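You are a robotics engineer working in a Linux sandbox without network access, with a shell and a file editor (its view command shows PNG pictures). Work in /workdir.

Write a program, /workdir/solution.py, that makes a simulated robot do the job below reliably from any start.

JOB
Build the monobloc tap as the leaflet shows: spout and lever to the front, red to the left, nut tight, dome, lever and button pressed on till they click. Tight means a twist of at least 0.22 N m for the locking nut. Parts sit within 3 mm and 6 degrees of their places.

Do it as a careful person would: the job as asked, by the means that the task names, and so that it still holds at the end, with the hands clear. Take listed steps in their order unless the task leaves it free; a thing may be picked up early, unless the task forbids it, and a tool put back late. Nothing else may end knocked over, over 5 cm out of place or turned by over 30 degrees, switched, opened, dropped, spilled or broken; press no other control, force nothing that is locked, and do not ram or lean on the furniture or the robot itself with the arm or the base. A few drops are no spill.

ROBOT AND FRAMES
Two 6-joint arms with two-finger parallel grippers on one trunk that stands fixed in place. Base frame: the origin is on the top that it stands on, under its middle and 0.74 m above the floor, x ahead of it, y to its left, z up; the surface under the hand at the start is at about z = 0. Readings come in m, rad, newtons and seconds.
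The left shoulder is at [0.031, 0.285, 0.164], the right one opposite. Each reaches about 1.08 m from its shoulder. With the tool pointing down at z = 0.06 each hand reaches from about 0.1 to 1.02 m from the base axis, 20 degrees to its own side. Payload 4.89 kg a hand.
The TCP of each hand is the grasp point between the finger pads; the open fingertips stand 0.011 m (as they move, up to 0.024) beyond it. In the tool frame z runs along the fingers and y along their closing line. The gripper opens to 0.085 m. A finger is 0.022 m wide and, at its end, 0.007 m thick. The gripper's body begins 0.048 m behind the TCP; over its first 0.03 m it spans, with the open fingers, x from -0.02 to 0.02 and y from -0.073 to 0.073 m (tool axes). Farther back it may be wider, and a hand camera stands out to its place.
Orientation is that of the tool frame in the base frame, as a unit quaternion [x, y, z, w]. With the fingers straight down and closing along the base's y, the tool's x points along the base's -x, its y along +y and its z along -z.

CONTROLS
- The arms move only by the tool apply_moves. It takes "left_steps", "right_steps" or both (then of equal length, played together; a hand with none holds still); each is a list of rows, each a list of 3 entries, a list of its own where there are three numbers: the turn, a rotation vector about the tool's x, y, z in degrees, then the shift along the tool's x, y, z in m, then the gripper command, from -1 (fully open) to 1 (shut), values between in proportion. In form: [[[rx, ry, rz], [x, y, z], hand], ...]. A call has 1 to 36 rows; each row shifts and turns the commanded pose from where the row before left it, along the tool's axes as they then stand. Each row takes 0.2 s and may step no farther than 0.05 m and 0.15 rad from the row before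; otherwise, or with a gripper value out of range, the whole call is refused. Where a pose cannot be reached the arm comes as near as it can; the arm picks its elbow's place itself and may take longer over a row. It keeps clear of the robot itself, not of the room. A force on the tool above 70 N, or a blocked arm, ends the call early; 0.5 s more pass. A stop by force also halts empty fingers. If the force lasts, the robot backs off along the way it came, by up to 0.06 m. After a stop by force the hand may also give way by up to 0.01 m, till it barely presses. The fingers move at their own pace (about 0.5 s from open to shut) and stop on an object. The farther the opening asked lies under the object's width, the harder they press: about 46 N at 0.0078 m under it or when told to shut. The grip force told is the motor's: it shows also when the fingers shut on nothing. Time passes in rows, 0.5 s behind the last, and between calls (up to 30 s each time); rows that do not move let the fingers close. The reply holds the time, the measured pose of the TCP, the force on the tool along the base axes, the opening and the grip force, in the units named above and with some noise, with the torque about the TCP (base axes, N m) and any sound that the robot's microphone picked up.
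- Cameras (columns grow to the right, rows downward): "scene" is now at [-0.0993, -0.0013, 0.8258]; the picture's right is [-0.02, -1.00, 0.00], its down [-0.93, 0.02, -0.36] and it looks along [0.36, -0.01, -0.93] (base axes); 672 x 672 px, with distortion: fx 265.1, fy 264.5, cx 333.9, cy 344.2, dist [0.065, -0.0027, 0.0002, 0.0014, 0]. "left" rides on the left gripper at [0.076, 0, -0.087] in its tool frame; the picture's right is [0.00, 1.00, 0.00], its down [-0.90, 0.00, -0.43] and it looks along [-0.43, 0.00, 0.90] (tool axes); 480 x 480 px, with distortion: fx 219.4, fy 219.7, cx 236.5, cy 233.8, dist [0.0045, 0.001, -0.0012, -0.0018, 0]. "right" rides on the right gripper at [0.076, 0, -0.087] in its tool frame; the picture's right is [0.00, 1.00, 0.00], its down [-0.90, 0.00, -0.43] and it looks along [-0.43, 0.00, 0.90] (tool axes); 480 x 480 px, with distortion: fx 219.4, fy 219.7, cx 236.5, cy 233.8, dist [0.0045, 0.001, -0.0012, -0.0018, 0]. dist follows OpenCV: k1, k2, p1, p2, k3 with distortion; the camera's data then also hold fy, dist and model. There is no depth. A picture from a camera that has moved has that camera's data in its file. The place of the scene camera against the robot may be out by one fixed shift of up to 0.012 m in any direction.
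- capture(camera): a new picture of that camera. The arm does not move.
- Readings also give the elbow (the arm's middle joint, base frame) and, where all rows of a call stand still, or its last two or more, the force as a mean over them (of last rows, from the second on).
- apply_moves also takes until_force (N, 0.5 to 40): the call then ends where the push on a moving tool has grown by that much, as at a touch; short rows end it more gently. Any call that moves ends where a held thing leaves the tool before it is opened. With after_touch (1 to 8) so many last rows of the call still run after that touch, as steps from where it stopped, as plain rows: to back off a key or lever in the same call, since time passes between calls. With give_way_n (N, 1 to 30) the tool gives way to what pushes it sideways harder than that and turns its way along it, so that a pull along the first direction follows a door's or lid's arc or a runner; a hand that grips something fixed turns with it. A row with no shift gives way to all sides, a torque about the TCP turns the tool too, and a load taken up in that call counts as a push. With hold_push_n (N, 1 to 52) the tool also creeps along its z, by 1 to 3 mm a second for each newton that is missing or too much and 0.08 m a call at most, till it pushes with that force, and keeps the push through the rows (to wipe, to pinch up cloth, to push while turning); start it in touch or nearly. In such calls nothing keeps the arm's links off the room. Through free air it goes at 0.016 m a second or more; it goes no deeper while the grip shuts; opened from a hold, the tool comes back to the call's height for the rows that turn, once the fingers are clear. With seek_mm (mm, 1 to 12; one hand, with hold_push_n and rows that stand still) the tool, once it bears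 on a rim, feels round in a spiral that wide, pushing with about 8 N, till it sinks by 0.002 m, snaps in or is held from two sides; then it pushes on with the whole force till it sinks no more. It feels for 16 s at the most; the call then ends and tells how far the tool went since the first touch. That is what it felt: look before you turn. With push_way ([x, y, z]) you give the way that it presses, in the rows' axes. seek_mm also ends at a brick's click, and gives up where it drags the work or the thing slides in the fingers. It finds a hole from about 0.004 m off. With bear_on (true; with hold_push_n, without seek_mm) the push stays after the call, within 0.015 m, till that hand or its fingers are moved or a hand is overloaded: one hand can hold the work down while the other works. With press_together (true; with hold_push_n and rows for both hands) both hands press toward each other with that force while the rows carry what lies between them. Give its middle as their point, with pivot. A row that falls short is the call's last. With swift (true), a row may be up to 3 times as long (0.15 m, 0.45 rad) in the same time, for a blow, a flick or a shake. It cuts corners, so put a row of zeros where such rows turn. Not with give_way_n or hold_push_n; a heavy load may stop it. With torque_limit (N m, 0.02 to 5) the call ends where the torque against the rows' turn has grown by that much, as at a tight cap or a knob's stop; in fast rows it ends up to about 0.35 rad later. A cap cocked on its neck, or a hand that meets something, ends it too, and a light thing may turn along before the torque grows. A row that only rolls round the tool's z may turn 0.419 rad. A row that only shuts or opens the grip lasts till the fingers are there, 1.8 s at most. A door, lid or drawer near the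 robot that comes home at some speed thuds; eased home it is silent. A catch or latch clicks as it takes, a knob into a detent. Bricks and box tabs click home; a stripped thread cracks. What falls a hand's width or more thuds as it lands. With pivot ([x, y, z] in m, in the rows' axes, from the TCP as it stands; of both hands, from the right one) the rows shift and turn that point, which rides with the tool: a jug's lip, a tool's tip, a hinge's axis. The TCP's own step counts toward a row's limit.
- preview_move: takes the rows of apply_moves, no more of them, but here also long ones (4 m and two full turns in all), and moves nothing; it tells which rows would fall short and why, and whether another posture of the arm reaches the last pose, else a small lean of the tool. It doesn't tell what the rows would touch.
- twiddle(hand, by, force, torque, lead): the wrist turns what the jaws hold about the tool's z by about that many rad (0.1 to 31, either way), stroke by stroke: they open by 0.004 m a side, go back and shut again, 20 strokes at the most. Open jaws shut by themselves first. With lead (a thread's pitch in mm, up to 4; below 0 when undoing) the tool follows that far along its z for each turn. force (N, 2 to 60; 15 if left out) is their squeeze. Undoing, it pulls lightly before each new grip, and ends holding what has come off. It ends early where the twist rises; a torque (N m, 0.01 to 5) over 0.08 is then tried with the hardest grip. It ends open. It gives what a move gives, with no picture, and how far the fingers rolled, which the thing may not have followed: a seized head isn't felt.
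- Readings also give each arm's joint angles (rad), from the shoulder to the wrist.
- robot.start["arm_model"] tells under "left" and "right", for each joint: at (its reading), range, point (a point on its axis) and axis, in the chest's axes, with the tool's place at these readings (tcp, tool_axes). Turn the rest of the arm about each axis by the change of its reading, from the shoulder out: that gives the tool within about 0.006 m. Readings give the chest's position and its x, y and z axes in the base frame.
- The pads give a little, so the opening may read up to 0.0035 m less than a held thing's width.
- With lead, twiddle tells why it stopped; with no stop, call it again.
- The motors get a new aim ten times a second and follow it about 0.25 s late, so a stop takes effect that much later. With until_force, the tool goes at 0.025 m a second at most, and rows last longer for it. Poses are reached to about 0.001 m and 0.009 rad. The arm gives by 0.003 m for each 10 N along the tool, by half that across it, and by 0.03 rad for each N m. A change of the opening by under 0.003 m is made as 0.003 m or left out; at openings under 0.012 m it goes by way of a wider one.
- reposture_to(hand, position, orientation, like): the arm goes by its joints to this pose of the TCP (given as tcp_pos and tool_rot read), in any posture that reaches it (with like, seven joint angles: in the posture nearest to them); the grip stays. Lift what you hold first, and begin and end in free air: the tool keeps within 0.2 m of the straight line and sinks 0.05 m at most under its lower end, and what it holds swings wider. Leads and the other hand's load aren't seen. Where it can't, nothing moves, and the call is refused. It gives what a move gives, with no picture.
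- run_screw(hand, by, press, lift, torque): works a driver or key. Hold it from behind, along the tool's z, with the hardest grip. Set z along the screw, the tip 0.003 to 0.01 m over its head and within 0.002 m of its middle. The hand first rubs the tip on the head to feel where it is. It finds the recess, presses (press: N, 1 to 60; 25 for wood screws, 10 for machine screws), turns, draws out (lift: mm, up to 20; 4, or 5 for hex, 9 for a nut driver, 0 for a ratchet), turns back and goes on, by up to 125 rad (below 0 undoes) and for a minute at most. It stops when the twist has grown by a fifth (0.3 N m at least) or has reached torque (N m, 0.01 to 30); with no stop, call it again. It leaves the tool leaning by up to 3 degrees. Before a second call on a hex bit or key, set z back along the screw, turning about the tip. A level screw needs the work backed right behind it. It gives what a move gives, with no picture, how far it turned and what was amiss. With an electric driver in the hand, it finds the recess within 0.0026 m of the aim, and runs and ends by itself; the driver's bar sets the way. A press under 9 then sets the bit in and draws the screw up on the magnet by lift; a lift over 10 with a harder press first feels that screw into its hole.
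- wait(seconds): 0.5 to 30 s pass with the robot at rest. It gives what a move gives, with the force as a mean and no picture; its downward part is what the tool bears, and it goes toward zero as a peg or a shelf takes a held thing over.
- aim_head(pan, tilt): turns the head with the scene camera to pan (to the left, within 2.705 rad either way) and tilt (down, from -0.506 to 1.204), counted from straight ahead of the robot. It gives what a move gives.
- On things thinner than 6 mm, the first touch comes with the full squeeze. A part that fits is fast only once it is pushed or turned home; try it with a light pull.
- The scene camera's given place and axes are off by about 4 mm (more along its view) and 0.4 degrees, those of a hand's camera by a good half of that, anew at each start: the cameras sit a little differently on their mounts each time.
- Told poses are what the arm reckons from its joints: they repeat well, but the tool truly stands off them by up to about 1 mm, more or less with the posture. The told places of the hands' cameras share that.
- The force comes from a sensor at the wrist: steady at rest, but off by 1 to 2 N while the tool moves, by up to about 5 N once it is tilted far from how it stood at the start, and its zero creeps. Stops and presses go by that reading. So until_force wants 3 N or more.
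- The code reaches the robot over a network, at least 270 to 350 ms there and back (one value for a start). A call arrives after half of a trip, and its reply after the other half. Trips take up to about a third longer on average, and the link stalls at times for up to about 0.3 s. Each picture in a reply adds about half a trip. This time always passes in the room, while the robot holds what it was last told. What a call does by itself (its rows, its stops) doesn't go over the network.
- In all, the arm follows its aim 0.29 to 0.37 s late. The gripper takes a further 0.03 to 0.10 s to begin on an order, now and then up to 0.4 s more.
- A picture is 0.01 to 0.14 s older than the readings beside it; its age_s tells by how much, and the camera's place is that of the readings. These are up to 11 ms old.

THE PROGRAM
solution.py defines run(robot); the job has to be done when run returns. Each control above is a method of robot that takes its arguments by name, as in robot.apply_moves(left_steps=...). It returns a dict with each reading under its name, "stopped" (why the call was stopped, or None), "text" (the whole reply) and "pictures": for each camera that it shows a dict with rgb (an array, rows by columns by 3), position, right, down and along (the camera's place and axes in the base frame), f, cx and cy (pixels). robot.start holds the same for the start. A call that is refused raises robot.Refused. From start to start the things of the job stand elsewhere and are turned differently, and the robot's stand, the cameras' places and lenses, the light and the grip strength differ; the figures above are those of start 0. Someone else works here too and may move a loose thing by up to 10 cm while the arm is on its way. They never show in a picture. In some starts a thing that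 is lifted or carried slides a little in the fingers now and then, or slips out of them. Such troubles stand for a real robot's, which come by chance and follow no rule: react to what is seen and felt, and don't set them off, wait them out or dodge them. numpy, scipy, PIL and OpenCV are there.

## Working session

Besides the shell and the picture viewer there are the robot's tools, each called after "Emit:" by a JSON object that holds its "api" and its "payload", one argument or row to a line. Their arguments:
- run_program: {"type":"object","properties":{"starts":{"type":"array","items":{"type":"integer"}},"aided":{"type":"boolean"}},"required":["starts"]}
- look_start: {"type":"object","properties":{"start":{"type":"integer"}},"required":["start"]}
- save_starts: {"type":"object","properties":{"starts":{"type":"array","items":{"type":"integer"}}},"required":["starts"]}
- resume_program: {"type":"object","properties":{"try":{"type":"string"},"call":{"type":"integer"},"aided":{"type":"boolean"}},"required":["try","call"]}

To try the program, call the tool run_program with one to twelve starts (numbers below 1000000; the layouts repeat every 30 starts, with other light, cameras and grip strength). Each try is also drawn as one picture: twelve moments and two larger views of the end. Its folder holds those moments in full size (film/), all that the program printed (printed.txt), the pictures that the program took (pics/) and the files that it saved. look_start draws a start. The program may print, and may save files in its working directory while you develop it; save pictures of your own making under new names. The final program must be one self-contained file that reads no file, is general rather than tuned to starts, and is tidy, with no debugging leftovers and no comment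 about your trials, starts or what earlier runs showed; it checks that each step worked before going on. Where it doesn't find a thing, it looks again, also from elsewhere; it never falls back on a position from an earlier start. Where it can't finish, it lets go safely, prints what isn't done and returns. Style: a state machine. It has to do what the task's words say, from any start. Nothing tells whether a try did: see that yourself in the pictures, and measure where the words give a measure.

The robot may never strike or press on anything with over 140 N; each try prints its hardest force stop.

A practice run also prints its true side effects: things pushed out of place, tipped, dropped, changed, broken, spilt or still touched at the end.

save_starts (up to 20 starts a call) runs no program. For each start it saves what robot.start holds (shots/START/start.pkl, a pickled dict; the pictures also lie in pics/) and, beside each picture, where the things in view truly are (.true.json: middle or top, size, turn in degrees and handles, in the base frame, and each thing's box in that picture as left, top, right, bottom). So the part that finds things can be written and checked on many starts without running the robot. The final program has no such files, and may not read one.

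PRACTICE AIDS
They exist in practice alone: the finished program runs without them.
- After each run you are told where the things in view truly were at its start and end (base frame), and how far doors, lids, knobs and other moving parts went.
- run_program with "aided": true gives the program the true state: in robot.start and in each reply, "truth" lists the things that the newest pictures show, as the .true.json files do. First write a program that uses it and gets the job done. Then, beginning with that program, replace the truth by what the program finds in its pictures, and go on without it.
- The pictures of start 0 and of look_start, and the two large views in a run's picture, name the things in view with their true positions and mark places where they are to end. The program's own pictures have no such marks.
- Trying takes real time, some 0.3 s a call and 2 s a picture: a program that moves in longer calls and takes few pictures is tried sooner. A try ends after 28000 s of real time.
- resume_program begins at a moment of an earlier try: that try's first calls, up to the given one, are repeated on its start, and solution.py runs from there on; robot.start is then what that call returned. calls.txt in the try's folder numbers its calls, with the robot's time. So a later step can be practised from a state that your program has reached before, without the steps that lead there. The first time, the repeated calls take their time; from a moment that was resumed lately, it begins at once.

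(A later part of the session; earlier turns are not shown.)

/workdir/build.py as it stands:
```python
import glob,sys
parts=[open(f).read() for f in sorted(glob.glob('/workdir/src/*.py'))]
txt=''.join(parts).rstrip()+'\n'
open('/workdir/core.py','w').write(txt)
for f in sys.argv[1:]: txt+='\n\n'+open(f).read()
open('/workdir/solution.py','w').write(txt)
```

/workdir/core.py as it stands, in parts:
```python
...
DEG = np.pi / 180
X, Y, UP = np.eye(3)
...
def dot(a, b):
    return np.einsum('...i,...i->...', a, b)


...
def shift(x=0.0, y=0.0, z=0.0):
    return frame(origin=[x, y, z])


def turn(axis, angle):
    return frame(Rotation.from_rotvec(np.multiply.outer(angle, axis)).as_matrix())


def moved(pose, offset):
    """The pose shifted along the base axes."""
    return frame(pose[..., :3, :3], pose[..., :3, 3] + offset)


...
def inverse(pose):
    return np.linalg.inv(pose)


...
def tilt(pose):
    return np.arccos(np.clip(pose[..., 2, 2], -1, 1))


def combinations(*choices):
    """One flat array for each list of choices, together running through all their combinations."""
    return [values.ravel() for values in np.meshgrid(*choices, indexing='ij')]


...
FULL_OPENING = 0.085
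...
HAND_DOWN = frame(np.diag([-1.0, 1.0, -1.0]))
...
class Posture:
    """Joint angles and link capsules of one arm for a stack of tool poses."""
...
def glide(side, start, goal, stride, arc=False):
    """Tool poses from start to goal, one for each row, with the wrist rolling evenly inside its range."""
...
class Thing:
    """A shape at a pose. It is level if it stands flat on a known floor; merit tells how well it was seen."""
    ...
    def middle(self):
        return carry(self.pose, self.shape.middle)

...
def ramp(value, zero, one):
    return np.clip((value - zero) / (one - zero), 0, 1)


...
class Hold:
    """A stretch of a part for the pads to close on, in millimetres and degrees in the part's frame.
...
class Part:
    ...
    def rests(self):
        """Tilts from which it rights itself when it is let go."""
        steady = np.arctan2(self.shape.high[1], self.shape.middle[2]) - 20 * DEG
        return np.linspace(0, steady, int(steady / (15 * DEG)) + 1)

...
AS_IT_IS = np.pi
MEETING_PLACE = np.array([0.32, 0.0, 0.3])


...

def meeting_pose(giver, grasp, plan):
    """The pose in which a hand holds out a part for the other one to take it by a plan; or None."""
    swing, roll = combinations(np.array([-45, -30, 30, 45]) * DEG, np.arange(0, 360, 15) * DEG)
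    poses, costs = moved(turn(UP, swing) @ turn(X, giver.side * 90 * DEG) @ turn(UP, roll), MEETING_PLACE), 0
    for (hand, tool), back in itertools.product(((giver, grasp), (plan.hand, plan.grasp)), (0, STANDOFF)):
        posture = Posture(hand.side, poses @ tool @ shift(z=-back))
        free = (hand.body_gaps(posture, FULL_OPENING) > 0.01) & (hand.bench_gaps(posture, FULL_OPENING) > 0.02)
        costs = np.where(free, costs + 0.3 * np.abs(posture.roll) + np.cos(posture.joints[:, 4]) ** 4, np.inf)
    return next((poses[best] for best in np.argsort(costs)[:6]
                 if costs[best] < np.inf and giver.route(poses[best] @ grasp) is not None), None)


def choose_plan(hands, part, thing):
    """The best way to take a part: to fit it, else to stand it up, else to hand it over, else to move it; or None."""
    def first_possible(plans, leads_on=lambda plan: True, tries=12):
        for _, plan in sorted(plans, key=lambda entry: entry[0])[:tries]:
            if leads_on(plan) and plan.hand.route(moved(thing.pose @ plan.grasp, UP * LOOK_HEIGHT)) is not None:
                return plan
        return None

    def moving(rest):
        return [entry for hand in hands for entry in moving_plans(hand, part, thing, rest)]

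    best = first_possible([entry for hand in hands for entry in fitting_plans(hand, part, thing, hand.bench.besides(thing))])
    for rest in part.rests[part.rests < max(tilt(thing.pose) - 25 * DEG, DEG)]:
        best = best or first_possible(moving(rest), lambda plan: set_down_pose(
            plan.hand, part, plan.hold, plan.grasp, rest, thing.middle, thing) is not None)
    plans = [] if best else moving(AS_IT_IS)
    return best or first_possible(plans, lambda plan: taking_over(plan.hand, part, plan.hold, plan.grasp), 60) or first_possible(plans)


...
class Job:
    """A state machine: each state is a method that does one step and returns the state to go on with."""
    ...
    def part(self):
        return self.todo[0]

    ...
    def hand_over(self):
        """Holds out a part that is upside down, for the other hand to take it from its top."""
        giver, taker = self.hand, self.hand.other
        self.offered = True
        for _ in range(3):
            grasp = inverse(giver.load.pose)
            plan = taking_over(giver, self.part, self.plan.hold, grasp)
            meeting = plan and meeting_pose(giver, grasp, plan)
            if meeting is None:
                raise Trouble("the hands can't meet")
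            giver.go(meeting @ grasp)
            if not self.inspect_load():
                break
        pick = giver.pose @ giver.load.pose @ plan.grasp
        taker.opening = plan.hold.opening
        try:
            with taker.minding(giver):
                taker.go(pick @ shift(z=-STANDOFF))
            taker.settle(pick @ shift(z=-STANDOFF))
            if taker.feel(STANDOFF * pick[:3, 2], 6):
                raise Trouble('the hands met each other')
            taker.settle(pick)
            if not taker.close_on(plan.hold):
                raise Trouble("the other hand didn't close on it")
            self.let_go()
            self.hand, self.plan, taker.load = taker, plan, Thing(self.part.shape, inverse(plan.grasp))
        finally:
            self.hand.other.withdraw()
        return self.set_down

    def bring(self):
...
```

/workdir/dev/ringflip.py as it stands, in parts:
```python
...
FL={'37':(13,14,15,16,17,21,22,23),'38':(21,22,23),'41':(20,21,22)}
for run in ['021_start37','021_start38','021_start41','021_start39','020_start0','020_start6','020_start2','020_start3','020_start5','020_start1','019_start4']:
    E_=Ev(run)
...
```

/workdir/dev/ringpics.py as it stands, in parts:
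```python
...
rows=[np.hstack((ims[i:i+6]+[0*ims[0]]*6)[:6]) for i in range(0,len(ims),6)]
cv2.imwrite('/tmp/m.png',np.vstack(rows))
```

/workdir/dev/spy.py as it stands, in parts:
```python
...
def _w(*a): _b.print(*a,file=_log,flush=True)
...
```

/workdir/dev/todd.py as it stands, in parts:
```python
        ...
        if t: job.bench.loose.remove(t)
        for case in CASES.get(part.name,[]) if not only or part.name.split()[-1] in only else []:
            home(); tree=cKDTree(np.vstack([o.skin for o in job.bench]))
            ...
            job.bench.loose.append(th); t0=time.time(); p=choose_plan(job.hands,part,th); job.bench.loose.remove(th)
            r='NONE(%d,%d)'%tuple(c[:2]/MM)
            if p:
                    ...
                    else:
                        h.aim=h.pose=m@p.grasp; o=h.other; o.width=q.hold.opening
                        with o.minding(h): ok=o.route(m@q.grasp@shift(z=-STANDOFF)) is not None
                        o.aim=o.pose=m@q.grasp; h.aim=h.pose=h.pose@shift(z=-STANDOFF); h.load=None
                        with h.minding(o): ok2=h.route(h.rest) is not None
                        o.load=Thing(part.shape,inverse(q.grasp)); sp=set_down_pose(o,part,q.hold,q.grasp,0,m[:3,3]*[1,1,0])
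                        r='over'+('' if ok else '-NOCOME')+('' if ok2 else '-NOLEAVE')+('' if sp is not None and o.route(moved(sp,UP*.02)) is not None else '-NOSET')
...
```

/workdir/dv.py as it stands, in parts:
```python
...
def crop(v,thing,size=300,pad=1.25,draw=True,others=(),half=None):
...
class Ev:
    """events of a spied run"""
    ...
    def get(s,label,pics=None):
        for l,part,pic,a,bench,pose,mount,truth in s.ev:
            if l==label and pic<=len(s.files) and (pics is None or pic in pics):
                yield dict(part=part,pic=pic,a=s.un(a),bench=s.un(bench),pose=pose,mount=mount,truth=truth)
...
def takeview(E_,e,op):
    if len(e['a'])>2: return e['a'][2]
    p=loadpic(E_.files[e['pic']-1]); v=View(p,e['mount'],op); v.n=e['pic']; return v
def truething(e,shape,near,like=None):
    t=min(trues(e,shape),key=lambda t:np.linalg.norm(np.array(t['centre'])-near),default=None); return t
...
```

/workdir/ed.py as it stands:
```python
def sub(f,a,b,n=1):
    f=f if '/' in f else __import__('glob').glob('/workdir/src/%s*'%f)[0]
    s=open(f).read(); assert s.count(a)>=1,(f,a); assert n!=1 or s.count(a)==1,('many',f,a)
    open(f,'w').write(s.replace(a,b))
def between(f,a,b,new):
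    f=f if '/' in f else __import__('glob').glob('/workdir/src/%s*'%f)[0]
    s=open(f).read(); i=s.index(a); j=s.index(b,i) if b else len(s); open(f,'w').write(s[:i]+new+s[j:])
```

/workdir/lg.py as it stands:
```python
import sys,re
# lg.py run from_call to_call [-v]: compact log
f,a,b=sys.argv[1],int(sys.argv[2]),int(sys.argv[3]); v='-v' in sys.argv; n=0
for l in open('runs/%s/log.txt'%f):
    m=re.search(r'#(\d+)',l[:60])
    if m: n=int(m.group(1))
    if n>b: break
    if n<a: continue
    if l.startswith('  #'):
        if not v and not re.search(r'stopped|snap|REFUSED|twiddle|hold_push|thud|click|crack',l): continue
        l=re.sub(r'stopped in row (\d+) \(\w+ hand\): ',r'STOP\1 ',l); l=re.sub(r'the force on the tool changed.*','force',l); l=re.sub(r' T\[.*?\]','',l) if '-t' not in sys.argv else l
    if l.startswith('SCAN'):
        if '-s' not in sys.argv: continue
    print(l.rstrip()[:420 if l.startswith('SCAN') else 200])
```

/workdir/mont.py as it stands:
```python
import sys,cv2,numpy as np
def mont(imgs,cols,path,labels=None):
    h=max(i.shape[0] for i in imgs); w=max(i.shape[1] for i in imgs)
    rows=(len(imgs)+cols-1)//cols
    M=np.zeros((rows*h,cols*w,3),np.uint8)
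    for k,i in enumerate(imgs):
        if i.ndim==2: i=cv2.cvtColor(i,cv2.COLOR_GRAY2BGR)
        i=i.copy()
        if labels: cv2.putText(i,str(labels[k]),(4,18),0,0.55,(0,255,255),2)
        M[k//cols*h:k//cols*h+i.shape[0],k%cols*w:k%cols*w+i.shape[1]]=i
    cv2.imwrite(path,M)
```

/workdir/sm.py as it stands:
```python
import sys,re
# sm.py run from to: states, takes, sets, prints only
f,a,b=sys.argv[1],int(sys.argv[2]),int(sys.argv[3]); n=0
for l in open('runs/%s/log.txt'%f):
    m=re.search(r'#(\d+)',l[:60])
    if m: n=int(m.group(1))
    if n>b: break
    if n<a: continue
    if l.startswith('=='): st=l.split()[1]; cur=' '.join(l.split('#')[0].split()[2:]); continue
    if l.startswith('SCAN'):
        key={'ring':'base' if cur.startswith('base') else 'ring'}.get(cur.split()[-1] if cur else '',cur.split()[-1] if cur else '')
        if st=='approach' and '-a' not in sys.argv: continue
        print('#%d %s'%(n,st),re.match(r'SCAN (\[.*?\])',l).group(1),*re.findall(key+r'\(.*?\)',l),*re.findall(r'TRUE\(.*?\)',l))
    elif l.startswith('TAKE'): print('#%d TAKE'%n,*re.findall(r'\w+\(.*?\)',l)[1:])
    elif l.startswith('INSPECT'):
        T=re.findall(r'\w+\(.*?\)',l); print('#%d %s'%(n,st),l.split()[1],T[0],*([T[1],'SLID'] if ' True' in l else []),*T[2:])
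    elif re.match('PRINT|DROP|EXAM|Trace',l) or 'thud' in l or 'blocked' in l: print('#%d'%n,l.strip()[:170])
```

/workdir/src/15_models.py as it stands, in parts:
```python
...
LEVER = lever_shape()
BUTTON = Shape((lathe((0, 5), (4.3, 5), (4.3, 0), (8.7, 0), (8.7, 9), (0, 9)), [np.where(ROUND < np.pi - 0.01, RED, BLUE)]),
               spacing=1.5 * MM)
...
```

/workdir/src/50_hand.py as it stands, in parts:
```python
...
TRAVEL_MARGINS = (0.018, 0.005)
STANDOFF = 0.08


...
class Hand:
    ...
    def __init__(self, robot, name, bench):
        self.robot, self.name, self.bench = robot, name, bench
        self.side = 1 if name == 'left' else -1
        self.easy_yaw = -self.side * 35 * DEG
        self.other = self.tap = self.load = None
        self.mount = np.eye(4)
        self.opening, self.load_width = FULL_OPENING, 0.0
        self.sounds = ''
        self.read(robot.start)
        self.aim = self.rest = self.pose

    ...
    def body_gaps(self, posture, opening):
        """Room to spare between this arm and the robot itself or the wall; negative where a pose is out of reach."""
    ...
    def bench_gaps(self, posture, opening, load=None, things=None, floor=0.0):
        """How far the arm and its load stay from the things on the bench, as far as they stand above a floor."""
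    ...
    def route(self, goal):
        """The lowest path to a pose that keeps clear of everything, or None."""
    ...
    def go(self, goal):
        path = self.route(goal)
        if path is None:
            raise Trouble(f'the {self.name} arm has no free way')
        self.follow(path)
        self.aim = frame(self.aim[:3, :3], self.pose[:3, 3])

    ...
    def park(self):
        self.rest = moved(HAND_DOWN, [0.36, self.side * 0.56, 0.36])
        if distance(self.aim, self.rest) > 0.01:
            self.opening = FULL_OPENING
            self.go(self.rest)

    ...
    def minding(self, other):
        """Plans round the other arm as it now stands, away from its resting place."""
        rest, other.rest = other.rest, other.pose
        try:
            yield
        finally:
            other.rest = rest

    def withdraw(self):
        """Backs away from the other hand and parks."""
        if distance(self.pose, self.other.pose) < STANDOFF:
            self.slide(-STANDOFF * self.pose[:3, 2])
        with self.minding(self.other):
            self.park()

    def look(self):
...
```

```bash
cd /workdir && ./py - <<'E'
from ed import *
sub('55',"MEETING_PLACE = np.array([0.32, 0.0, 0.3])\n","MEETING_HEIGHT = 0.38\n")
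sub('55','''    swing, roll = combinations(np.array([-45, -30, 30, 45]) * DEG, np.arange(0, 360, 15) * DEG)
    poses, costs = moved(turn(UP, swing) @ turn(X, giver.side * 90 * DEG) @ turn(UP, roll), MEETING_PLACE), 0
''','''    ahead, swing, roll = combinations((0.32, 0.38), np.array([-45, -30, 30, 45]) * DEG, np.arange(0, 360, 20) * DEG)
    poses = moved(turn(UP, swing) @ turn(X, giver.side * 90 * DEG) @ turn(UP, roll), np.outer(ahead, X) + MEETING_HEIGHT * UP)
    costs = 0
''')
sub('55',"    for rest in part.rests[part.rests < max(tilt(thing.pose) - 25 * DEG, DEG)]:\n","    gains = tilt(thing.pose) - part.rests\n    for rest in part.rests[(gains < 125 * DEG) & ((gains > 25 * DEG) | (part.rests == 0))]:\n")
E
python3 build.py dev/spy.py; sed -i "s/            r='NONE(%d,%d)'%tuple(c\[:2\]\/MM)/            r='NONE(%d,%d)'%tuple(c[:2]\/MM)\n            if not p: NONES.append((run,part.name,th.pose,[(NM[o.shape],o.pose) for o in job.bench])); pickle.dump(NONES,open('\/tmp\/nones%s.pkl'%sys.argv[1],'wb'))/; s/^only=/NONES=[]; NM={v:k for k,v in SH.items()}\nonly=/" dev/todd.py; (timeout 560 ./py dev/todd.py 1 > /tmp/o1.txt 2>&1 &  timeout 560 ./py dev/todd.py 2 > /tmp/o2.txt 2>&1; wait); cat /tmp/o1.txt /tmp/o2.txt
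```

```text
start0 | ring180 over/0 4s | ring90 set0/42 2s | spou90 set0/46 3s | spou-90 asis/0 10s | cart90 set0/25 2s | nut180 over/0 9s | nut124 set41/37 12s | dome180 over/0 8s | dome90 set0/41 6s | leve176 over/4 8s | leve90 set28/30 7s | leve-90 set28/25 6s | leve-24 fit/24 0s | butt180 over/0 7s | butt90 set21/18 6s
start1 | ring180 over/0 7s | ring90 set15/33 5s | spou90 asis/25 31s | spou-90 set0/52 3s | cart90 set0/33 4s | nut180 over/0 7s | nut124 NONE(306,64) 6s | dome180 over/0 10s | dome90 set0/41 3s | leve176 over/4 8s | leve90 set0/41 3s | leve-90 set28/30 7s | leve-24 fit/24 0s | butt180 over/0 5s | butt90 set43/0 2s
start3 | ring180 over-NOLEAVE/0 5s | ring90 set15/25 3s | spou90 asis/18 9s | spou-90 asis/15 9s | cart90 over/10 6s | nut180 NOMEET/0 5s | nut124 set20/52 4s | dome180 over/0 7s | dome90 set0/42 2s | leve176 over-NOLEAVE/4 6s | leve90 set28/20 4s | leve-90 set28/25 6s | leve-24 fit/24 0s | butt180 over-NOLEAVE/0 5s | butt90 set21/10 3s
start10 | ring180 over/0 6s | ring90 set0/52 3s | spou90 set0/45 3s | spou-90 set0/57 3s | cart90 NOMEET/25 11s | nut180 over/10 10s | nut124 set20/52 6s | dome180 NONE(274,45) 3s | dome90 set0/50 3s | leve176 over/4 9s | leve90 set0/48 4s | leve-90 set0/56 4s | leve-24 fit/24 0s | butt180 over/0 3s | butt90 set0/30 1s
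start12 | ring180 NONE(147,266) 0s | ring90 set0/40 2s | spou90 NONE(220,-133) 4s | spou-90 asis/18 24s | cart90 over/10 6s | nut180 NOMEET/0 6s | nut124 NONE(362,31) 7s | dome180 over/0 7s | dome90 set0/50 3s | leve176 over-NOLEAVE/4 11s | leve90 set28/30 6s | leve-90 set28/20 7s | leve-24 fit/24 0s | butt180 over-NOLEAVE/0 6s | butt90 set43/15 4s
start15 | ring180 over-NOLEAVE/0 5s | ring90 set0/52 3s | spou90 asis/0 11s | spou-90 set0/46 3s | cart90 NONE(147,-61) 3s | nut180 over-NOCOME/0 10s | nut124 set20/44 7s | dome180 over/0 4s | dome90 set0/42 4s | leve176 over/6 7s | leve90 set0/64 3s | leve-90 set0/40 7s | leve-24 fit/24 0s | butt180 over/10 7s | butt90 set0/30 3s
start0 | ring180 over/0 4s | ring90 set0/50 2s | spou90 set0/45 3s | spou-90 set0/57 2s | cart90 NONE(218,-186) 3s | nut180 over/0 10s | nut124 set20/44 7s | dome180 over/0 10s | dome90 set0/33 5s | leve176 over/4 9s | leve90 set0/48 4s | leve-90 set0/64 4s | leve-24 fit/24 0s | butt180 over/30 6s | butt90 over/10 10s
start1 | ring180 over/0 7s | ring90 set15/41 5s | spou90 asis/0 11s | spou-90 set0/45 4s | cart90 set0/50 5s | nut180 over/0 7s | nut124 set20/44 4s | dome180 over/0 10s | dome90 set0/50 6s | leve176 over/4 9s | leve90 set0/48 3s | leve-90 set0/56 3s | leve-24 set0/24 6s | butt180 over/0 5s | butt90 set0/60 1s
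start3 | ring180 over-NOLEAVE/0 5s | ring90 set0/33 3s | spou90 asis/0 10s | spou-90 set0/46 2s | cart90 over/10 5s | nut180 over-NOCOME/10 5s | nut124 set20/46 3s | dome180 over/0 7s | dome90 set18/25 6s | leve176 NOMEET/4 11s | leve90 set28/18 4s | leve-90 set28/25 6s | leve-24 set0/16 8s | butt180 over/10 6s | butt90 set21/10 3s
start10 | ring180 over/0 5s | ring90 set15/41 5s | spou90 asis/15 23s | spou-90 set0/57 2s | cart90 NOMEET/20 9s | nut180 over/10 10s | nut124 set20/44 6s | dome180 over/0 8s | dome90 set0/50 4s | leve176 over/4 8s | leve90 set0/41 3s | leve-90 set0/48 3s | leve-24 fit/24 0s | butt180 over/0 3s | butt90 set0/30 1s
start12 | ring180 over-NOCOME/10 3s | ring90 set0/50 2s | spou90 set0/45 2s | spou-90 asis/10 11s | cart90 NONE(129,-39) 5s | nut180 over-NOCOME/0 7s | nut124 set20/46 4s | dome180 over/0 8s | dome90 set0/40 3s | leve176 over-NOLEAVE/4 9s | leve90 set0/48 3s | leve-90 set0/56 3s | leve-24 fit/24 0s | butt180 over-NOLEAVE/0 5s | butt90 set21/10 3s
start15 | ring180 over-NOCOME/10 5s | ring90 set0/30 3s | spou90 set0/57 3s | spou-90 set0/45 3s | cart90 set0/40 4s | nut180 over-NOCOME/0 10s | nut124 set20/44 6s | dome180 over/0 10s | dome90 set0/50 2s | leve176 over/16 6s | leve90 set0/41 4s | leve-90 set0/56 3s | leve-24 fit/24 0s | butt180 over/20 7s | butt90 set43/15 5s
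```

```bash
cd /workdir && ./py - <<'E'
from ed import *
between('55',"def meeting_pose","def choose_plan",'''def meeting_pose(giver, grasp, plan):
    """The pose in which a hand holds out a part for the other one to take it by a plan; or None."""
    ahead, swing, pitch, roll = combinations((0.29, 0.36), *(np.array(angles) * DEG for angles in (
        (-40, -25, -10, 10, 25, 40), (65, 90, 115), range(0, 360, 30))))
    poses = moved(turn(UP, swing) @ turn(X, giver.side * pitch) @ turn(UP, roll), np.outer(ahead, X) + MEETING_HEIGHT * UP)
    ends = [(hand, poses @ tool @ shift(z=-back))
            for hand, tool in ((giver, grasp), (plan.hand, plan.grasp)) for back in (0, STANDOFF)]

    def spare(hand, tools):
        posture = Posture(hand.side, tools)
        return np.minimum(hand.body_gaps(posture, FULL_OPENING), hand.bench_gaps(posture, FULL_OPENING) - 0.02)

    costs = 0
    for hand, tools in ends:
        joints = Posture(hand.side, tools).joints
        costs = costs + ramp(spare(hand, tools), 0.06, 0) + 0.2 * np.abs(joints[:, 5]) + np.cos(joints[:, 4]) ** 4
    return next((poses[best] for best in np.argsort(costs)[:40] if all(
        spare(hand, glide(hand.side, hand.ready, tools[best], 0.02)).min() > 0 for hand, tools in ends)), None)


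''')
sub('55',"MEETING_HEIGHT = 0.38\n","")
sub('50',"STANDOFF = 0.08\n","MEETING_HEIGHT = 0.38\nSTANDOFF = 0.08\n")
sub('50',"        self.other = self.tap = self.load = None\n","        self.ready = moved(HAND_DOWN, [0.34, self.side * 0.24, MEETING_HEIGHT])\n        self.other = self.tap = self.load = None\n")
sub('50',"        with self.minding(self.other):\n            self.park()","        with self.minding(self.other):\n            self.go(self.ready)\n            self.park()")
sub('60',"        self.offered = True\n        for _ in range(3):\n","        self.offered = True\n        giver.go(giver.ready)\n        for _ in range(3):\n")
sub('60',"                taker.go(pick @ shift(z=-STANDOFF))\n","                taker.go(taker.ready)\n                taker.go(pick @ shift(z=-STANDOFF))\n")
sub('60',"            self.hand.other.withdraw()\n","            self.hand.other.withdraw()\n            self.hand.go(self.hand.ready)\n")
sub('dev/todd.py',"h.aim=h.pose=m@p.grasp; o=h.other; o.width=q.hold.opening","h.aim=h.pose=h.ready; assert h.route(m@p.grasp) is not None; h.aim=h.pose=m@p.grasp; o=h.other; o.width=q.hold.opening; o.aim=o.ready")
sub('dev/todd.py',"ok2=h.route(h.rest) is not None","ok2=h.route(h.ready) is not None")
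sub('dev/todd.py',"o.load=Thing(part.shape,inverse(q.grasp)); ","o.load=Thing(part.shape,inverse(q.grasp)); ok2&=o.route(o.ready) is not None; o.aim=o.pose=o.ready; ")
sub('dev/todd.py',"if not only or part.name.split()[-1] in only else []:","if not only or only==['flip'] or part.name.split()[-1] in only else []:\n            if only==['flip'] and case.get('pitch',0)<170 and part.name!='cartridge': continue")
E
python3 build.py dev/spy.py; cp /tmp/nones1.pkl /tmp/nonesA.pkl; cp /tmp/nones2.pkl /tmp/nonesB.pkl; (timeout 500 ./py dev/todd.py 3 flip > /tmp/o1.txt 2>&1 &  timeout 500 ./py dev/todd.py 4 flip > /tmp/o2.txt 2>&1; wait); cat /tmp/o1.txt /tmp/o2.txt
```

```text
start0 | ring180 over/0 5s | cart90 over/30 6s | nut180 over/0 13s | dome180 NONE(543,43) 3s | leve176 over/4 9s | butt180 over/10 7s
start1 | ring180 over/0 7s | cart90 over/0 8s | nut180 over/0 9s | dome180 over/0 10s | leve176 over/4 8s | butt180 over/0 6s
start3 | ring180 over/0 6s | cart90 NONE(266,118) 5s | nut180 over/0 6s | dome180 over/10 7s | leve176 over/7 8s | butt180 over/0 6s
start10 | ring180 over/0 6s | cart90 set0/10 2s | nut180 over/0 12s | dome180 over/0 8s | leve176 over/4 11s | butt180 over/0 5s
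start12 | ring180 NONE(176,346) 0s | cart90 set0/42 4s | nut180 over/0 8s | dome180 over/10 9s | leve176 over/4 10s | butt180 over/0 6s
start15 | ring180 over/0 6s | cart90 over/10 6s | nut180 over/0 10s | dome180 over/0 10s | leve176 over/26 8s | butt180 over/40 6s
start18 | ring180 over/0 6s | cart90 set0/50 3s | nut180 over/0 6s | dome180 over/0 7s | leve176 over/4 8s | butt180 over/20 5s
start21 | ring180 over/0 6s | cart90 set0/30 3s | nut180 over/0 8s | dome180 NONE(155,414) 1s | leve176 over/10 9s | butt180 over/20 7s
start27 | ring180 NONE(116,-274) 0s | cart90 set0/30 2s | nut180 over/0 6s | dome180 over/0 6s | leve176 over/4 12s | butt180 over/20 7s
start29 | ring180 over/0 6s | cart90 over/20 5s | nut180 over/0 12s | dome180 over/0 11s | leve176 over/6 10s | butt180 over/10 7s
start5 | ring180 over/0 8s | cart90 set0/50 3s | nut180 over/0 8s | dome180 over/0 7s | leve176 over/4 10s | butt180 over/10 7s
start0 | ring180 over/10 4s | cart90 NONE(284,-133) 3s | nut180 over/0 13s | dome180 over/0 11s | leve176 over/4 9s | butt180 over/10 8s
/workdir/core.py:323: RuntimeWarning: invalid value encountered in arccos
  self.joints = np.column_stack([swing, lift, fold, lift + fold - pitch, np.arccos(-dot(z, across)), self.roll])
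start1 | ring180 over/0 8s | cart90 over/0 7s | nut180 over/0 8s | dome180 over/0 7s | leve176 over/6 10s | butt180 over/0 5s
start3 | ring180 over/0 6s | cart90 set0/40 3s | nut180 over/0 6s | dome180 over/20 5s | leve176 over/4 9s | butt180 over/10 6s
start10 | ring180 over/0 6s | cart90 set0/20 2s | nut180 over/0 13s | dome180 over/0 8s | leve176 over/4 10s | butt180 over/0 5s
start12 | ring180 over/0 5s | cart90 set0/30 2s | nut180 over/0 7s | dome180 over/30 6s | leve176 over/27 7s | butt180 over/30 5s
start15 | ring180 over/0 5s | cart90 set0/33 3s | nut180 over/0 11s | dome180 over/10 8s | leve176 over/11 9s | butt180 over/30 6s
start18 | ring180 over/0 6s | cart90 set0/40 2s | nut180 over/10 7s | dome180 over/0 9s | leve176 over/4 8s | butt180 over/0 6s
start21 | ring180 over/10 4s | cart90 set0/40 2s | nut180 over/0 9s | dome180 over/0 8s | leve176 over/10 9s | butt180 over/10 7s
start27 | ring180 over/0 7s | cart90 set0/40 3s | nut180 over/0 6s | dome180 over/0 10s | leve176 over/10 12s | butt180 over/30 6s
start29 | ring180 over/0 7s | cart90 over/10 7s | nut180 over/0 10s | dome180 over/0 10s | leve176 over/4 8s | butt180 over/20 6s
start5 | ring180 over/0 8s | cart90 set0/40 3s | nut180 over/0 6s | dome180 over/0 9s | leve176 over/4 10s | butt180 over/0 7s
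```

```bash
cd /workdir && ./py - <<'E'
from ed import *
sub('20',"        self.joints = np.column_stack([swing, lift, fold, lift + fold - pitch, np.arccos(-dot(z, across)), self.roll])",
"        bend = np.arccos(np.clip(-dot(z, across), -1, 1))\n        self.joints = np.column_stack([swing, lift, fold, lift + fold - pitch, bend, self.roll])")
E
cat > dev/flip.py <<'E'
# practice only: sets some parts down upside down first, to exercise the hand-over
_CAP=1000
_flipped=set(); _FL=('base ring','locking nut','dome','lever','button'); _F=turn(X,np.pi)
_bring0,_take0=Job.bring,Job.take
def _taking(self):
    if self.part.name=='button' and 'button' not in _flipped and self.plan.spin is not None: self.plan.grasp=self.plan.grasp@shift(z=-.0035)
    return _take0(self)
def _flipping(self):
    global meeting_pose
    if self.part.name in _flipped or self.part.name not in _FL: return _bring0(self)
    _flipped.add(self.part.name); g0,m0=Hold.grasps,meeting_pose
    Hold.grasps=lambda s,**k: g0(s,leans=(180,),depths=np.linspace(min(s.depth,3) if self.part.name=='base ring' else s.depth,1.5,4))
    def m1(giver,grasp,plan):
        p=m0(giver,_F@grasp,replace(plan,grasp=_F@plan.grasp)); return None if p is None else p@_F
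    meeting_pose=m1
    try: r=self.hand_over(); _w('FLIPPED',self.part.name); return r
    finally: Hold.grasps,meeting_pose=g0,m0
Job.bring,Job.take=_flipping,_taking
E
python3 build.py dev/spy.py dev/flip.py
```

```text
(no output)
```

Emit:
{"api": "run_program", "payload": {
  "starts": [7,12],
  "aided": true
}}

```text
start 7: the program ran to its end; ended at 2400 s after 941 calls; force stops 0; side effects: none; picture: runs/022_start7/film.png
truly, at the start (base frame, m): chrome base ring middle [0.217, 0.024, 0.005], turned -8.0 degrees; bearing ring middle [0.482, -0.003, 0.004], turned -163.0 degrees; bearing ring middle [0.451, 0.271, 0.004], turned -17.0 degrees; swivel spout middle [0.366, -0.127, 0.056], turned -81.0 degrees; tap cartridge middle [0.238, 0.242, 0.033], turned -176.0 degrees; locking nut middle [0.365, 0.328, 0.013], turned -67.0 degrees; chrome dome middle [0.41, 0.448, 0.018], turned 121.0 degrees; tap lever middle [0.459, -0.347, 0.018], turned -111.0 degrees; red and blue button middle [0.28, -0.259, 0.005], turned -120.0 degrees; leaflet middle [0.654, 0.011, 0.133], turned -90.0 degrees; spout rest middle [0.366, -0.127, 0.031], turned -81.0 degrees
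truly, at the end (base frame, m): chrome base ring middle [0.38, 0.015, 0.043], turned -134.0 degrees; bearing ring middle [0.38, 0.015, 0.11], turned -5.0 degrees; bearing ring middle [0.38, 0.015, 0.052], turned -121.0 degrees; swivel spout middle [0.36, 0.089, 0.102], turned -165.0 degrees; chrome dome middle [0.38, 0.015, 0.132], turned -165.0 degrees; tap lever middle [0.343, 0.015, 0.168], turned -90.0 degrees; red and blue button middle [0.384, 0.023, 0.183], turned -84.0 degrees
[236] locking nut: it slipped out of the fingers
[285] locking nut: it slipped out of the fingers
[521] lever: it doesn't show on the tap
[586] lever: it doesn't show on the tap
[683] button: it doesn't show on the tap
[755] button: it doesn't show on the tap
[807] button: it doesn't show on the tap
[859] button: it doesn't show on the tap
[878] button: the fingers didn't close on it
[926] button: it sits wrongly and is taken off again
[939] button: the fingers didn't close on it
[941] Not done: button

start 12: the program ran to its end; ended at 1468 s after 571 calls; force stops 0; side effects: none; picture: runs/022_start12/film.png
truly, at the start (base frame, m): bearing ring middle [0.082, -0.099, 0.004], turned -146.0 degrees; bearing ring middle [0.365, 0.129, 0.004], turned 33.0 degrees; swivel spout middle [0.26, -0.2, 0.056], turned -101.0 degrees; tap cartridge middle [0.202, 0.0, 0.033], turned -112.0 degrees; locking nut middle [0.284, 0.105, 0.013], turned -90.0 degrees; chrome dome middle [0.276, 0.368, 0.018], turned -113.0 degrees; tap lever middle [0.377, -0.338, 0.018], turned 7.0 degrees; red and blue button middle [0.26, -0.335, 0.005], turned -108.0 degrees; leaflet middle [0.555, 0.009, 0.133], turned -91.0 degrees
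truly, at the end (base frame, m): chrome base ring middle [0.28, -0.035, 0.043], turned 180.0 degrees; swivel spout middle [0.203, -0.034, 0.102], turned -90.0 degrees; chrome dome middle [0.28, -0.035, 0.132], turned 0.0 degrees; tap lever middle [0.243, -0.035, 0.168], turned -90.0 degrees; red and blue button middle [0.28, -0.035, 0.181], turned -87.0 degrees; mixer tap carton middle [0.555, -0.465, 0.035], turned -93.0 degrees
[37] base ring: it slipped out of the fingers
[238] locking nut: it slipped out of the fingers
[254] locking nut: it slipped out of the fingers
[530] button: it slipped out of the fingers
[571] The tap is built.
```

```bash
cd /workdir && ./py lg.py 022_start12 28 80 -v | cut -c1-170 | head -70
```

```text
== take base ring #28 cpu20
  #29 t78  l1  -> 176.5 341.4 133.5 F[-0.7, -0.5, -1.2] w71.2
  #30 t83  l22 {'until_force': 7} -> 176.5 341.6 24.3 F[-0.5, -0.8, -0.4] w71.2
TAKE base(172.8 343.9 5.1 y-0.7 t0.0 m0.67) base(173.1 343.6 5.6 y-2.0 t0.0 m0.65) pic12 TRUE(173 344 5 y98 t0)
  #32 t85  l1  -> 176.7 340.5 23.4 F[-1.3, -0.2, -0.2] w71.2
  #33 t87  l2  -> 176.7 340.8 23.7 F[-0.9, -0.1, 0.1] w56.0
  #34 t89  l3  -> 176.3 340.8 44.0 F[-0.3, -0.3, -1.9] w56.0
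== set_down base ring #34 cpu20
  #37 t93  l14  -> 342.7 267.3 74.4 F[-0.8, -0.3, -0.3] w47.6  STOP13 the held thing left the tool; the commanded pose is now the
PRINT base ring: it slipped out of the fingers
== recover base ring #37 cpu21
  #38 t96  l7  -> 342.2 266.8 240.4 F[-0.7, -0.6, -1.5] w47.6
== locate base ring #38 cpu21
  #39 t98  l7  -> 287.4 298.8 211.9 F[0.4, -0.7, 0.2] w85.2
  #41 t102  l2  -> 298.8 294.2 145.3 F[0.0, -0.1, 0.7] w85.2
  #43 t105  l4  -> 418.2 224.7 147.5 F[-0.1, -0.2, -0.5] w85.2
== approach base ring #44 cpu26
  #45 t110  l5  -> 323.9 279.8 131.7 F[0.5, 0.3, 0.5] w71.2
== take base ring #46 cpu26
  #47 t116  l22 {'until_force': 7} -> 323.7 279.8 21.3 F[0.1, 0.3, 0.5] w71.2
TAKE base(324.3 278.8 5.3 y-0.7 t0.0 m0.54) base(325.1 279.3 5.5 y1.0 t0.1 m0.60) pic17 TRUE(325 279 5 y88 t0)
  #49 t118  l1  -> 324.7 279.8 21.3 F[0.0, 0.0, 0.4] w71.2
  #50 t121  l2  -> 324.7 279.8 21.4 F[-0.3, 0.2, 0.5] w56.8
  #51 t122  l3  -> 324.8 280.2 40.9 F[0.1, -0.4, -0.9] w56.8
== hand_over base ring #51 cpu26
  #52 t126  l14  -> 339.4 240.9 378.5 F[0.6, -0.3, -0.9] w56.8
  #53 t131  l13  -> 282.7 17.8 389.1 F[2.3, -0.3, 3.6] w56.8
INSPECT pic18 base(288.8 4.6 382.7 y-65.0 t65.0 m0.00) base(288.6 5.0 383.1 y-65.3 t64.6 m0.72) False TRUE(289 4 383 y19 t65)
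  #55 t135  r8  -> 338.7 -240.4 379.5 F[-0.2, -0.1, -0.1] w71.2
  #56 t141  r25  -> 325.8 -73.4 342.4 F[-1.2, 0.5, -4.4] w71.2
  #57 t142  r1  -> 325.8 -73.4 342.4 F[-1.6, 0.4, -4.8] w71.2
  #58 t143  r1  -> 324.9 -74.8 342.4 F[-1.5, 1.0, -5.0] w71.2
  #59 t144  r1  -> 324.9 -74.7 342.4 F[-1.7, 1.1, -4.7] w71.2
  #60 t149  r17 {'until_force': 6} -> 294.4 -8.2 376.6 F[-1.3, 0.6, -4.7] w71.2
  #61 t151  r2  -> 294.5 -8.3 376.3 F[-1.4, 0.8, -4.6] w56.0
  #62 t153  l2  -> 282.6 17.2 389.1 F[2.6, -0.1, 5.0] w70.9
  #63 t155  l4  -> 252.1 83.0 422.6 F[2.2, -1.0, 3.5] w70.9
  #64 t159  l13  -> 339.5 239.1 379.8 F[-0.2, -0.1, 0.8] w70.9
  #65 t161  l8  -> 359.5 559.9 359.6 F[0.5, -0.6, 0.2] w85.2
  #66 t168  r26  -> 340.2 -240.4 380.5 F[-0.2, 0.6, -0.9] w56.0
FLIPPED base ring
== set_down base ring #66 cpu28
  #67 t176  r15  -> 399.9 -120.2 39.2 F[0.0, 0.8, 0.1] w56.0
INSPECT pic19 base(400.0 -120.2 23.6 y-75.0 t179.7 m0.00) base(400.2 -119.8 27.2 y-75.0 t178.8 m0.68) True TRUE(400 -120 25 y18 t179)
  #69 t187  r26  -> 429.5 360.1 40.8 F[-0.3, 0.8, 0.3] w56.0
INSPECT pic20 base(429.5 360.5 28.8 y-44.9 t178.7 m0.00) base(429.8 360.4 28.3 y-44.9 t179.3 m0.60) False TRUE(429 360 27 y48 t179)
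  #71 t190  r5 {'until_force': 4} -> 429.3 359.9 19.2 F[-0.1, 0.0, 1.0] w56.0
  #72 t192  r2  -> 429.3 359.9 19.2 F[-0.4, 0.2, 0.2] w71.2
  #73 t194  r5  -> 429.5 360.2 129.2 F[-0.1, 0.3, -0.3] w71.2
== locate base ring #74 cpu39
  #75 t202  r22  -> 360.6 -560.3 360.0 F[0.1, 0.8, 0.0] w85.2
  #76 t204  l5  -> 374.8 392.3 212.7 F[0.5, -0.1, 0.2] w85.2
  #78 t208  l2  -> 403.2 373.6 144.0 F[0.4, 0.2, 0.6] w85.2
```

```bash
cd /workdir && ./py sm.py 022_start7 470 760 | cut -c1-190
```

```text
#471 set_down pic113 lever(369.5 210.2 47.6 y61.5 t0.4 m0.00) TRUE(368 205 48 y-118 t158)
#475 set_down [pic114] lever(365.6 200.2 17.8 y62.7 t0.0 m0.49) TRUE(364 198 15 y-118 t176)
#479 TAKE lever(365.8 202.3 18.0 y60.8 t0.0 m0.50) TRUE(364 198 15 y-118 t176)
#486 bring pic117 lever(344.3 14.0 206.6 y-0.3 t0.4 m0.00) lever(344.6 14.2 204.6 y-0.3 t7.2 m0.60) SLID TRUE(339 14 203 y-180 t176)
#488 bring pic118 lever(344.3 15.7 207.8 y-0.3 t0.1 m0.00) TRUE(339 15 207 y-180 t169)
#494 bring pic119 lever(345.2 14.7 207.4 y-0.3 t0.5 m0.00) lever(344.4 14.3 194.6 y0.6 t32.5 m0.73) SLID TRUE(339 14 194 y-180 t170)
#496 set_down pic120 lever(370.2 209.6 45.9 y60.7 t0.2 m0.00) TRUE(368 205 49 y-119 t158)
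#500 set_down [pic121] lever(365.4 199.6 17.8 y61.3 t0.0 m0.50) TRUE(364 197 15 y-120 t176)
#505 TAKE lever(365.7 201.8 17.9 y59.4 t0.0 m0.51) TRUE(364 197 15 y-120 t176)
#511 bring pic124 lever(343.0 14.8 206.7 y-0.2 t0.5 m0.00) lever(342.8 14.7 203.9 y1.0 t10.1 m0.59) SLID TRUE(337 14 202 y-178 t179)
#513 bring pic125 lever(344.9 15.1 208.4 y0.0 t0.2 m0.00) TRUE(339 14 206 y-179 t169)
#520 EXAMINE pic126 lever(345.1 17.7 172.7 y-1.4 t0.1 m0.26) 0.1549 TRUE(323 18 158 y-180 t164)
#520 PRINT lever: it doesn't show on the tap
#523 locate [pic127] lever(358.7 -89.0 19.1 y18.3 t85.6 m0.36 L) TRUE(323 18 158 y-180 t164)
#528 locate [pic128 pic129] lever(445.3 119.1 10.8 y8.0 t23.9 m0.35 L) TRUE(323 18 158 y-180 t164)
#533 locate [pic131] TRUE(323 18 158 y-180 t164)
#535 locate [pic132] lever(281.1 -104.7 17.8 y-169.5 t0.0 m0.27) TRUE(323 18 158 y-180 t164)
#540 locate [pic133 pic134] TRUE(323 18 158 y-180 t164)
#543 locate [pic135] lever(596.5 223.9 17.8 y-176.9 t0.0 m0.29) TRUE(323 18 158 y-180 t164)
#545 locate [pic136] lever(672.1 221.5 17.8 y-4.5 t0.0 m0.28) TRUE(323 18 158 y-180 t164)
#547 locate [pic137] lever(313.0 -73.6 17.8 y-25.0 t0.0 m0.37) TRUE(323 18 158 y-180 t164)
#551 locate [pic138 pic139] TRUE(323 18 158 y-180 t164)
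#553 #553 t1492  l12  -> 256.0 275.5 230.1 F[1.0, -0.2, -0.3] T[0.01, 0.09, -0.01] w85.2 thud
#553 locate [pic140] lever(194.8 57.7 17.8 y80.0 t0.0 m0.39) TRUE(198 58 15 y-98 t176)
#557 locate [pic141 pic142] lever(197.9 59.0 17.8 y80.5 t0.0 m0.32) TRUE(198 58 15 y-98 t176)
#571 TAKE lever(198.8 65.0 17.8 y81.9 t0.0 m0.41) TRUE(198 58 15 y-98 t176)
#576 bring pic146 lever(344.3 14.3 206.3 y-0.3 t0.2 m0.00) lever(347.6 14.4 198.3 y-0.6 t9.6 m0.49) SLID TRUE(338 15 204 y179 t176)
#578 bring pic147 lever(343.8 15.4 208.2 y-0.5 t0.1 m0.00) TRUE(335 16 214 y179 t167)
#585 EXAMINE pic148 lever(343.6 16.0 169.7 y0.1 t0.1 m0.21) 0.1520 TRUE(301 21 28 y167 t10)
#585 PRINT lever: it doesn't show on the tap
#588 locate [pic149] lever(298.7 22.8 17.8 y168.2 t0.0 m0.56) TRUE(301 21 28 y167 t10)
#592 locate [pic150 pic151] lever(298.9 21.2 17.9 y166.0 t0.0 m0.49) TRUE(301 21 28 y167 t10)
#606 TAKE lever(300.9 21.9 18.0 y167.1 t0.0 m0.47) TRUE(301 22 28 y167 t10)
#612 bring pic155 lever(344.0 14.2 206.4 y0.0 t0.7 m0.00) lever(345.8 14.4 219.1 y-0.7 t9.4 m0.72) SLID TRUE(345 14 218 y0 t10)
#614 bring pic156 lever(344.9 15.0 208.0 y0.0 t0.6 m0.00) TRUE(345 15 205 y1 t1)
#621 EXAMINE pic157 lever(344.4 15.0 172.7 y-0.1 t0.1 m0.77) 0.1549 TRUE(343 15 169 y0 t0)
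#634 TAKE button(280.6 -258.6 4.8 y-31.4 t0.0 m0.40) TRUE(280 -259 5 y-30 t0)
#642 hand_over pic161 button(293.6 -3.1 378.9 y-126.5 t115.0 m0.00) TRUE(294 -3 379 y97 t115)
#654 set_down pic162 button(370.8 298.7 23.9 y-60.1 t179.9 m0.00) TRUE(371 299 24 y123 t180)
#658 set_down [pic163] button(370.8 298.2 4.5 y125.9 t0.0 m0.62) TRUE(371 299 5 y123 t180)
#660 locate [pic164] button(370.5 297.5 4.5 y122.7 t0.0 m0.57) TRUE(371 299 5 y123 t180)
#664 locate [pic165 pic166] button(370.6 298.3 4.7 y120.7 t0.0 m0.56) TRUE(371 299 5 y123 t180)
#668 TAKE button(370.4 300.2 4.8 y122.9 t0.0 m0.47) TRUE(371 299 5 y123 t180)
#674 bring pic169 button(378.9 14.3 213.7 y-0.3 t0.1 m0.00) TRUE(378 15 214 y0 t180)
#682 EXAMINE pic170 button(379.3 14.9 189.4 y179.6 t0.1 m0.22) 0.1849 TRUE(383 21 184 y3 t158)
#682 PRINT button: it doesn't show on the tap
#685 locate [pic171] TRUE(383 21 184 y3 t158)
#687 locate [pic172] button(382.9 22.5 188.0 y-1.6 t22.4 m0.68 L) TRUE(383 21 184 y3 t158)
#691 locate [pic173 pic174] button(382.9 21.3 186.1 y-0.7 t18.5 m0.54 L) TRUE(383 21 184 y3 t158)
#697 TAKE button(380.7 18.3 186.1 y1.0 t14.8 m0.30 L) TRUE(383 21 184 y3 t158)
#704 bring pic177 button(381.4 14.9 214.9 y-0.3 t0.3 m0.00) button(382.5 17.6 218.8 y-6.9 t41.5 m0.52) SLID TRUE(384 19 214 y-1 t172)
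#708 set_down pic178 button(431.4 180.9 32.3 y29.5 t0.4 m0.00) button(431.2 180.4 37.2 y29.1 t10.5 m0.41) SLID TRUE(432 179 27 y39 t131)
#710 set_down pic179 button(430.2 179.5 35.7 y29.4 t0.3 m0.00) TRUE(431 180 26 y34 t142)
#714 set_down [pic180] button(429.6 180.8 4.5 y28.0 t0.0 m0.50) TRUE(431 181 5 y27 t180)
#720 TAKE button(432.0 179.4 4.6 y27.6 t0.0 m0.38) TRUE(431 181 5 y27 t180)
#727 bring pic183 button(378.5 14.0 212.6 y-0.0 t0.5 m0.00) button(375.2 20.3 222.8 y3.0 t28.6 m0.60) SLID TRUE(378 16 213 y0 t179)
#729 set_down pic184 button(222.3 30.4 39.2 y-29.8 t0.4 m0.00) TRUE(222 30 28 y-33 t152)
#733 set_down [pic185] button(224.2 34.3 4.5 y-28.9 t0.0 m0.61) TRUE(225 35 5 y-30 t180)
#739 TAKE button(224.7 33.3 4.6 y-30.5 t0.0 m0.45) TRUE(225 35 5 y-30 t180)
#745 bring pic188 button(377.8 14.9 213.9 y-0.4 t0.6 m0.00) TRUE(377 16 214 y0 t180)
#754 EXAMINE pic189 button(381.5 13.2 183.5 y-0.1 t0.1 m0.15) 0.1790 TRUE(373 19 184 y-4 t158)
#754 PRINT button: it doesn't show on the tap
#757 locate [pic190] TRUE(373 19 184 y-4 t158)
#759 locate [pic191] button(370.7 18.4 184.9 y-9.9 t24.9 m0.64 L) TRUE(373 19 184 y-4 t158)
```

```bash
cd /workdir && cat > dev/flippics.py <<'E'
from dv import *
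ims=[]
def add(v,th,t,lab,half=None):
    im=crop(v,th,200,draw=False,half=half); cv2.putText(im,'%s t%s'%(lab,t and t.get('tilt')),(3,12),0,.4,(255,255,0),1); ims.append(im)
for run in ['022_start7','022_start12','020_start2']:
    E_=Ev(run)
    for e in E_.get('take'):
        if e['part']!='button': continue
        th=e['a'][1]; t=truething(e,BUTTON,th.middle)
        if th.middle[2]>.1: continue
        add(takeview(E_,e,.032),th,t,'%s p%d'%(run[-2:],e['pic']))
        for s in E_.get('scan',[e['pic']-1]): add(s['a'][0][0],th,t,'far')
ims=ims[:21]; ims+=[0*ims[0]]*(-len(ims)%7)
n=0
for run in ['022_start7','022_start12']:
    E_=Ev(run)
    for e in E_.get('take'):
        if e['part']!='lever': continue
        th=e['a'][1]; t=truething(e,LEVER,th.middle); n+=1
        if n in(3,4,5): continue
        for s in E_.get('scan',[e['pic']-1]): add(s['a'][0][0],th,t,'%s p%d'%(run[-2:],e['pic']-1))
rows=[np.hstack((ims[i:i+7]+[0*ims[0]]*7)[:7]) for i in range(0,len(ims),7)]
cv2.imwrite('/tmp/m.png',np.vstack(rows))
E
./py dev/flippics.py
```

```text
(no output)
```

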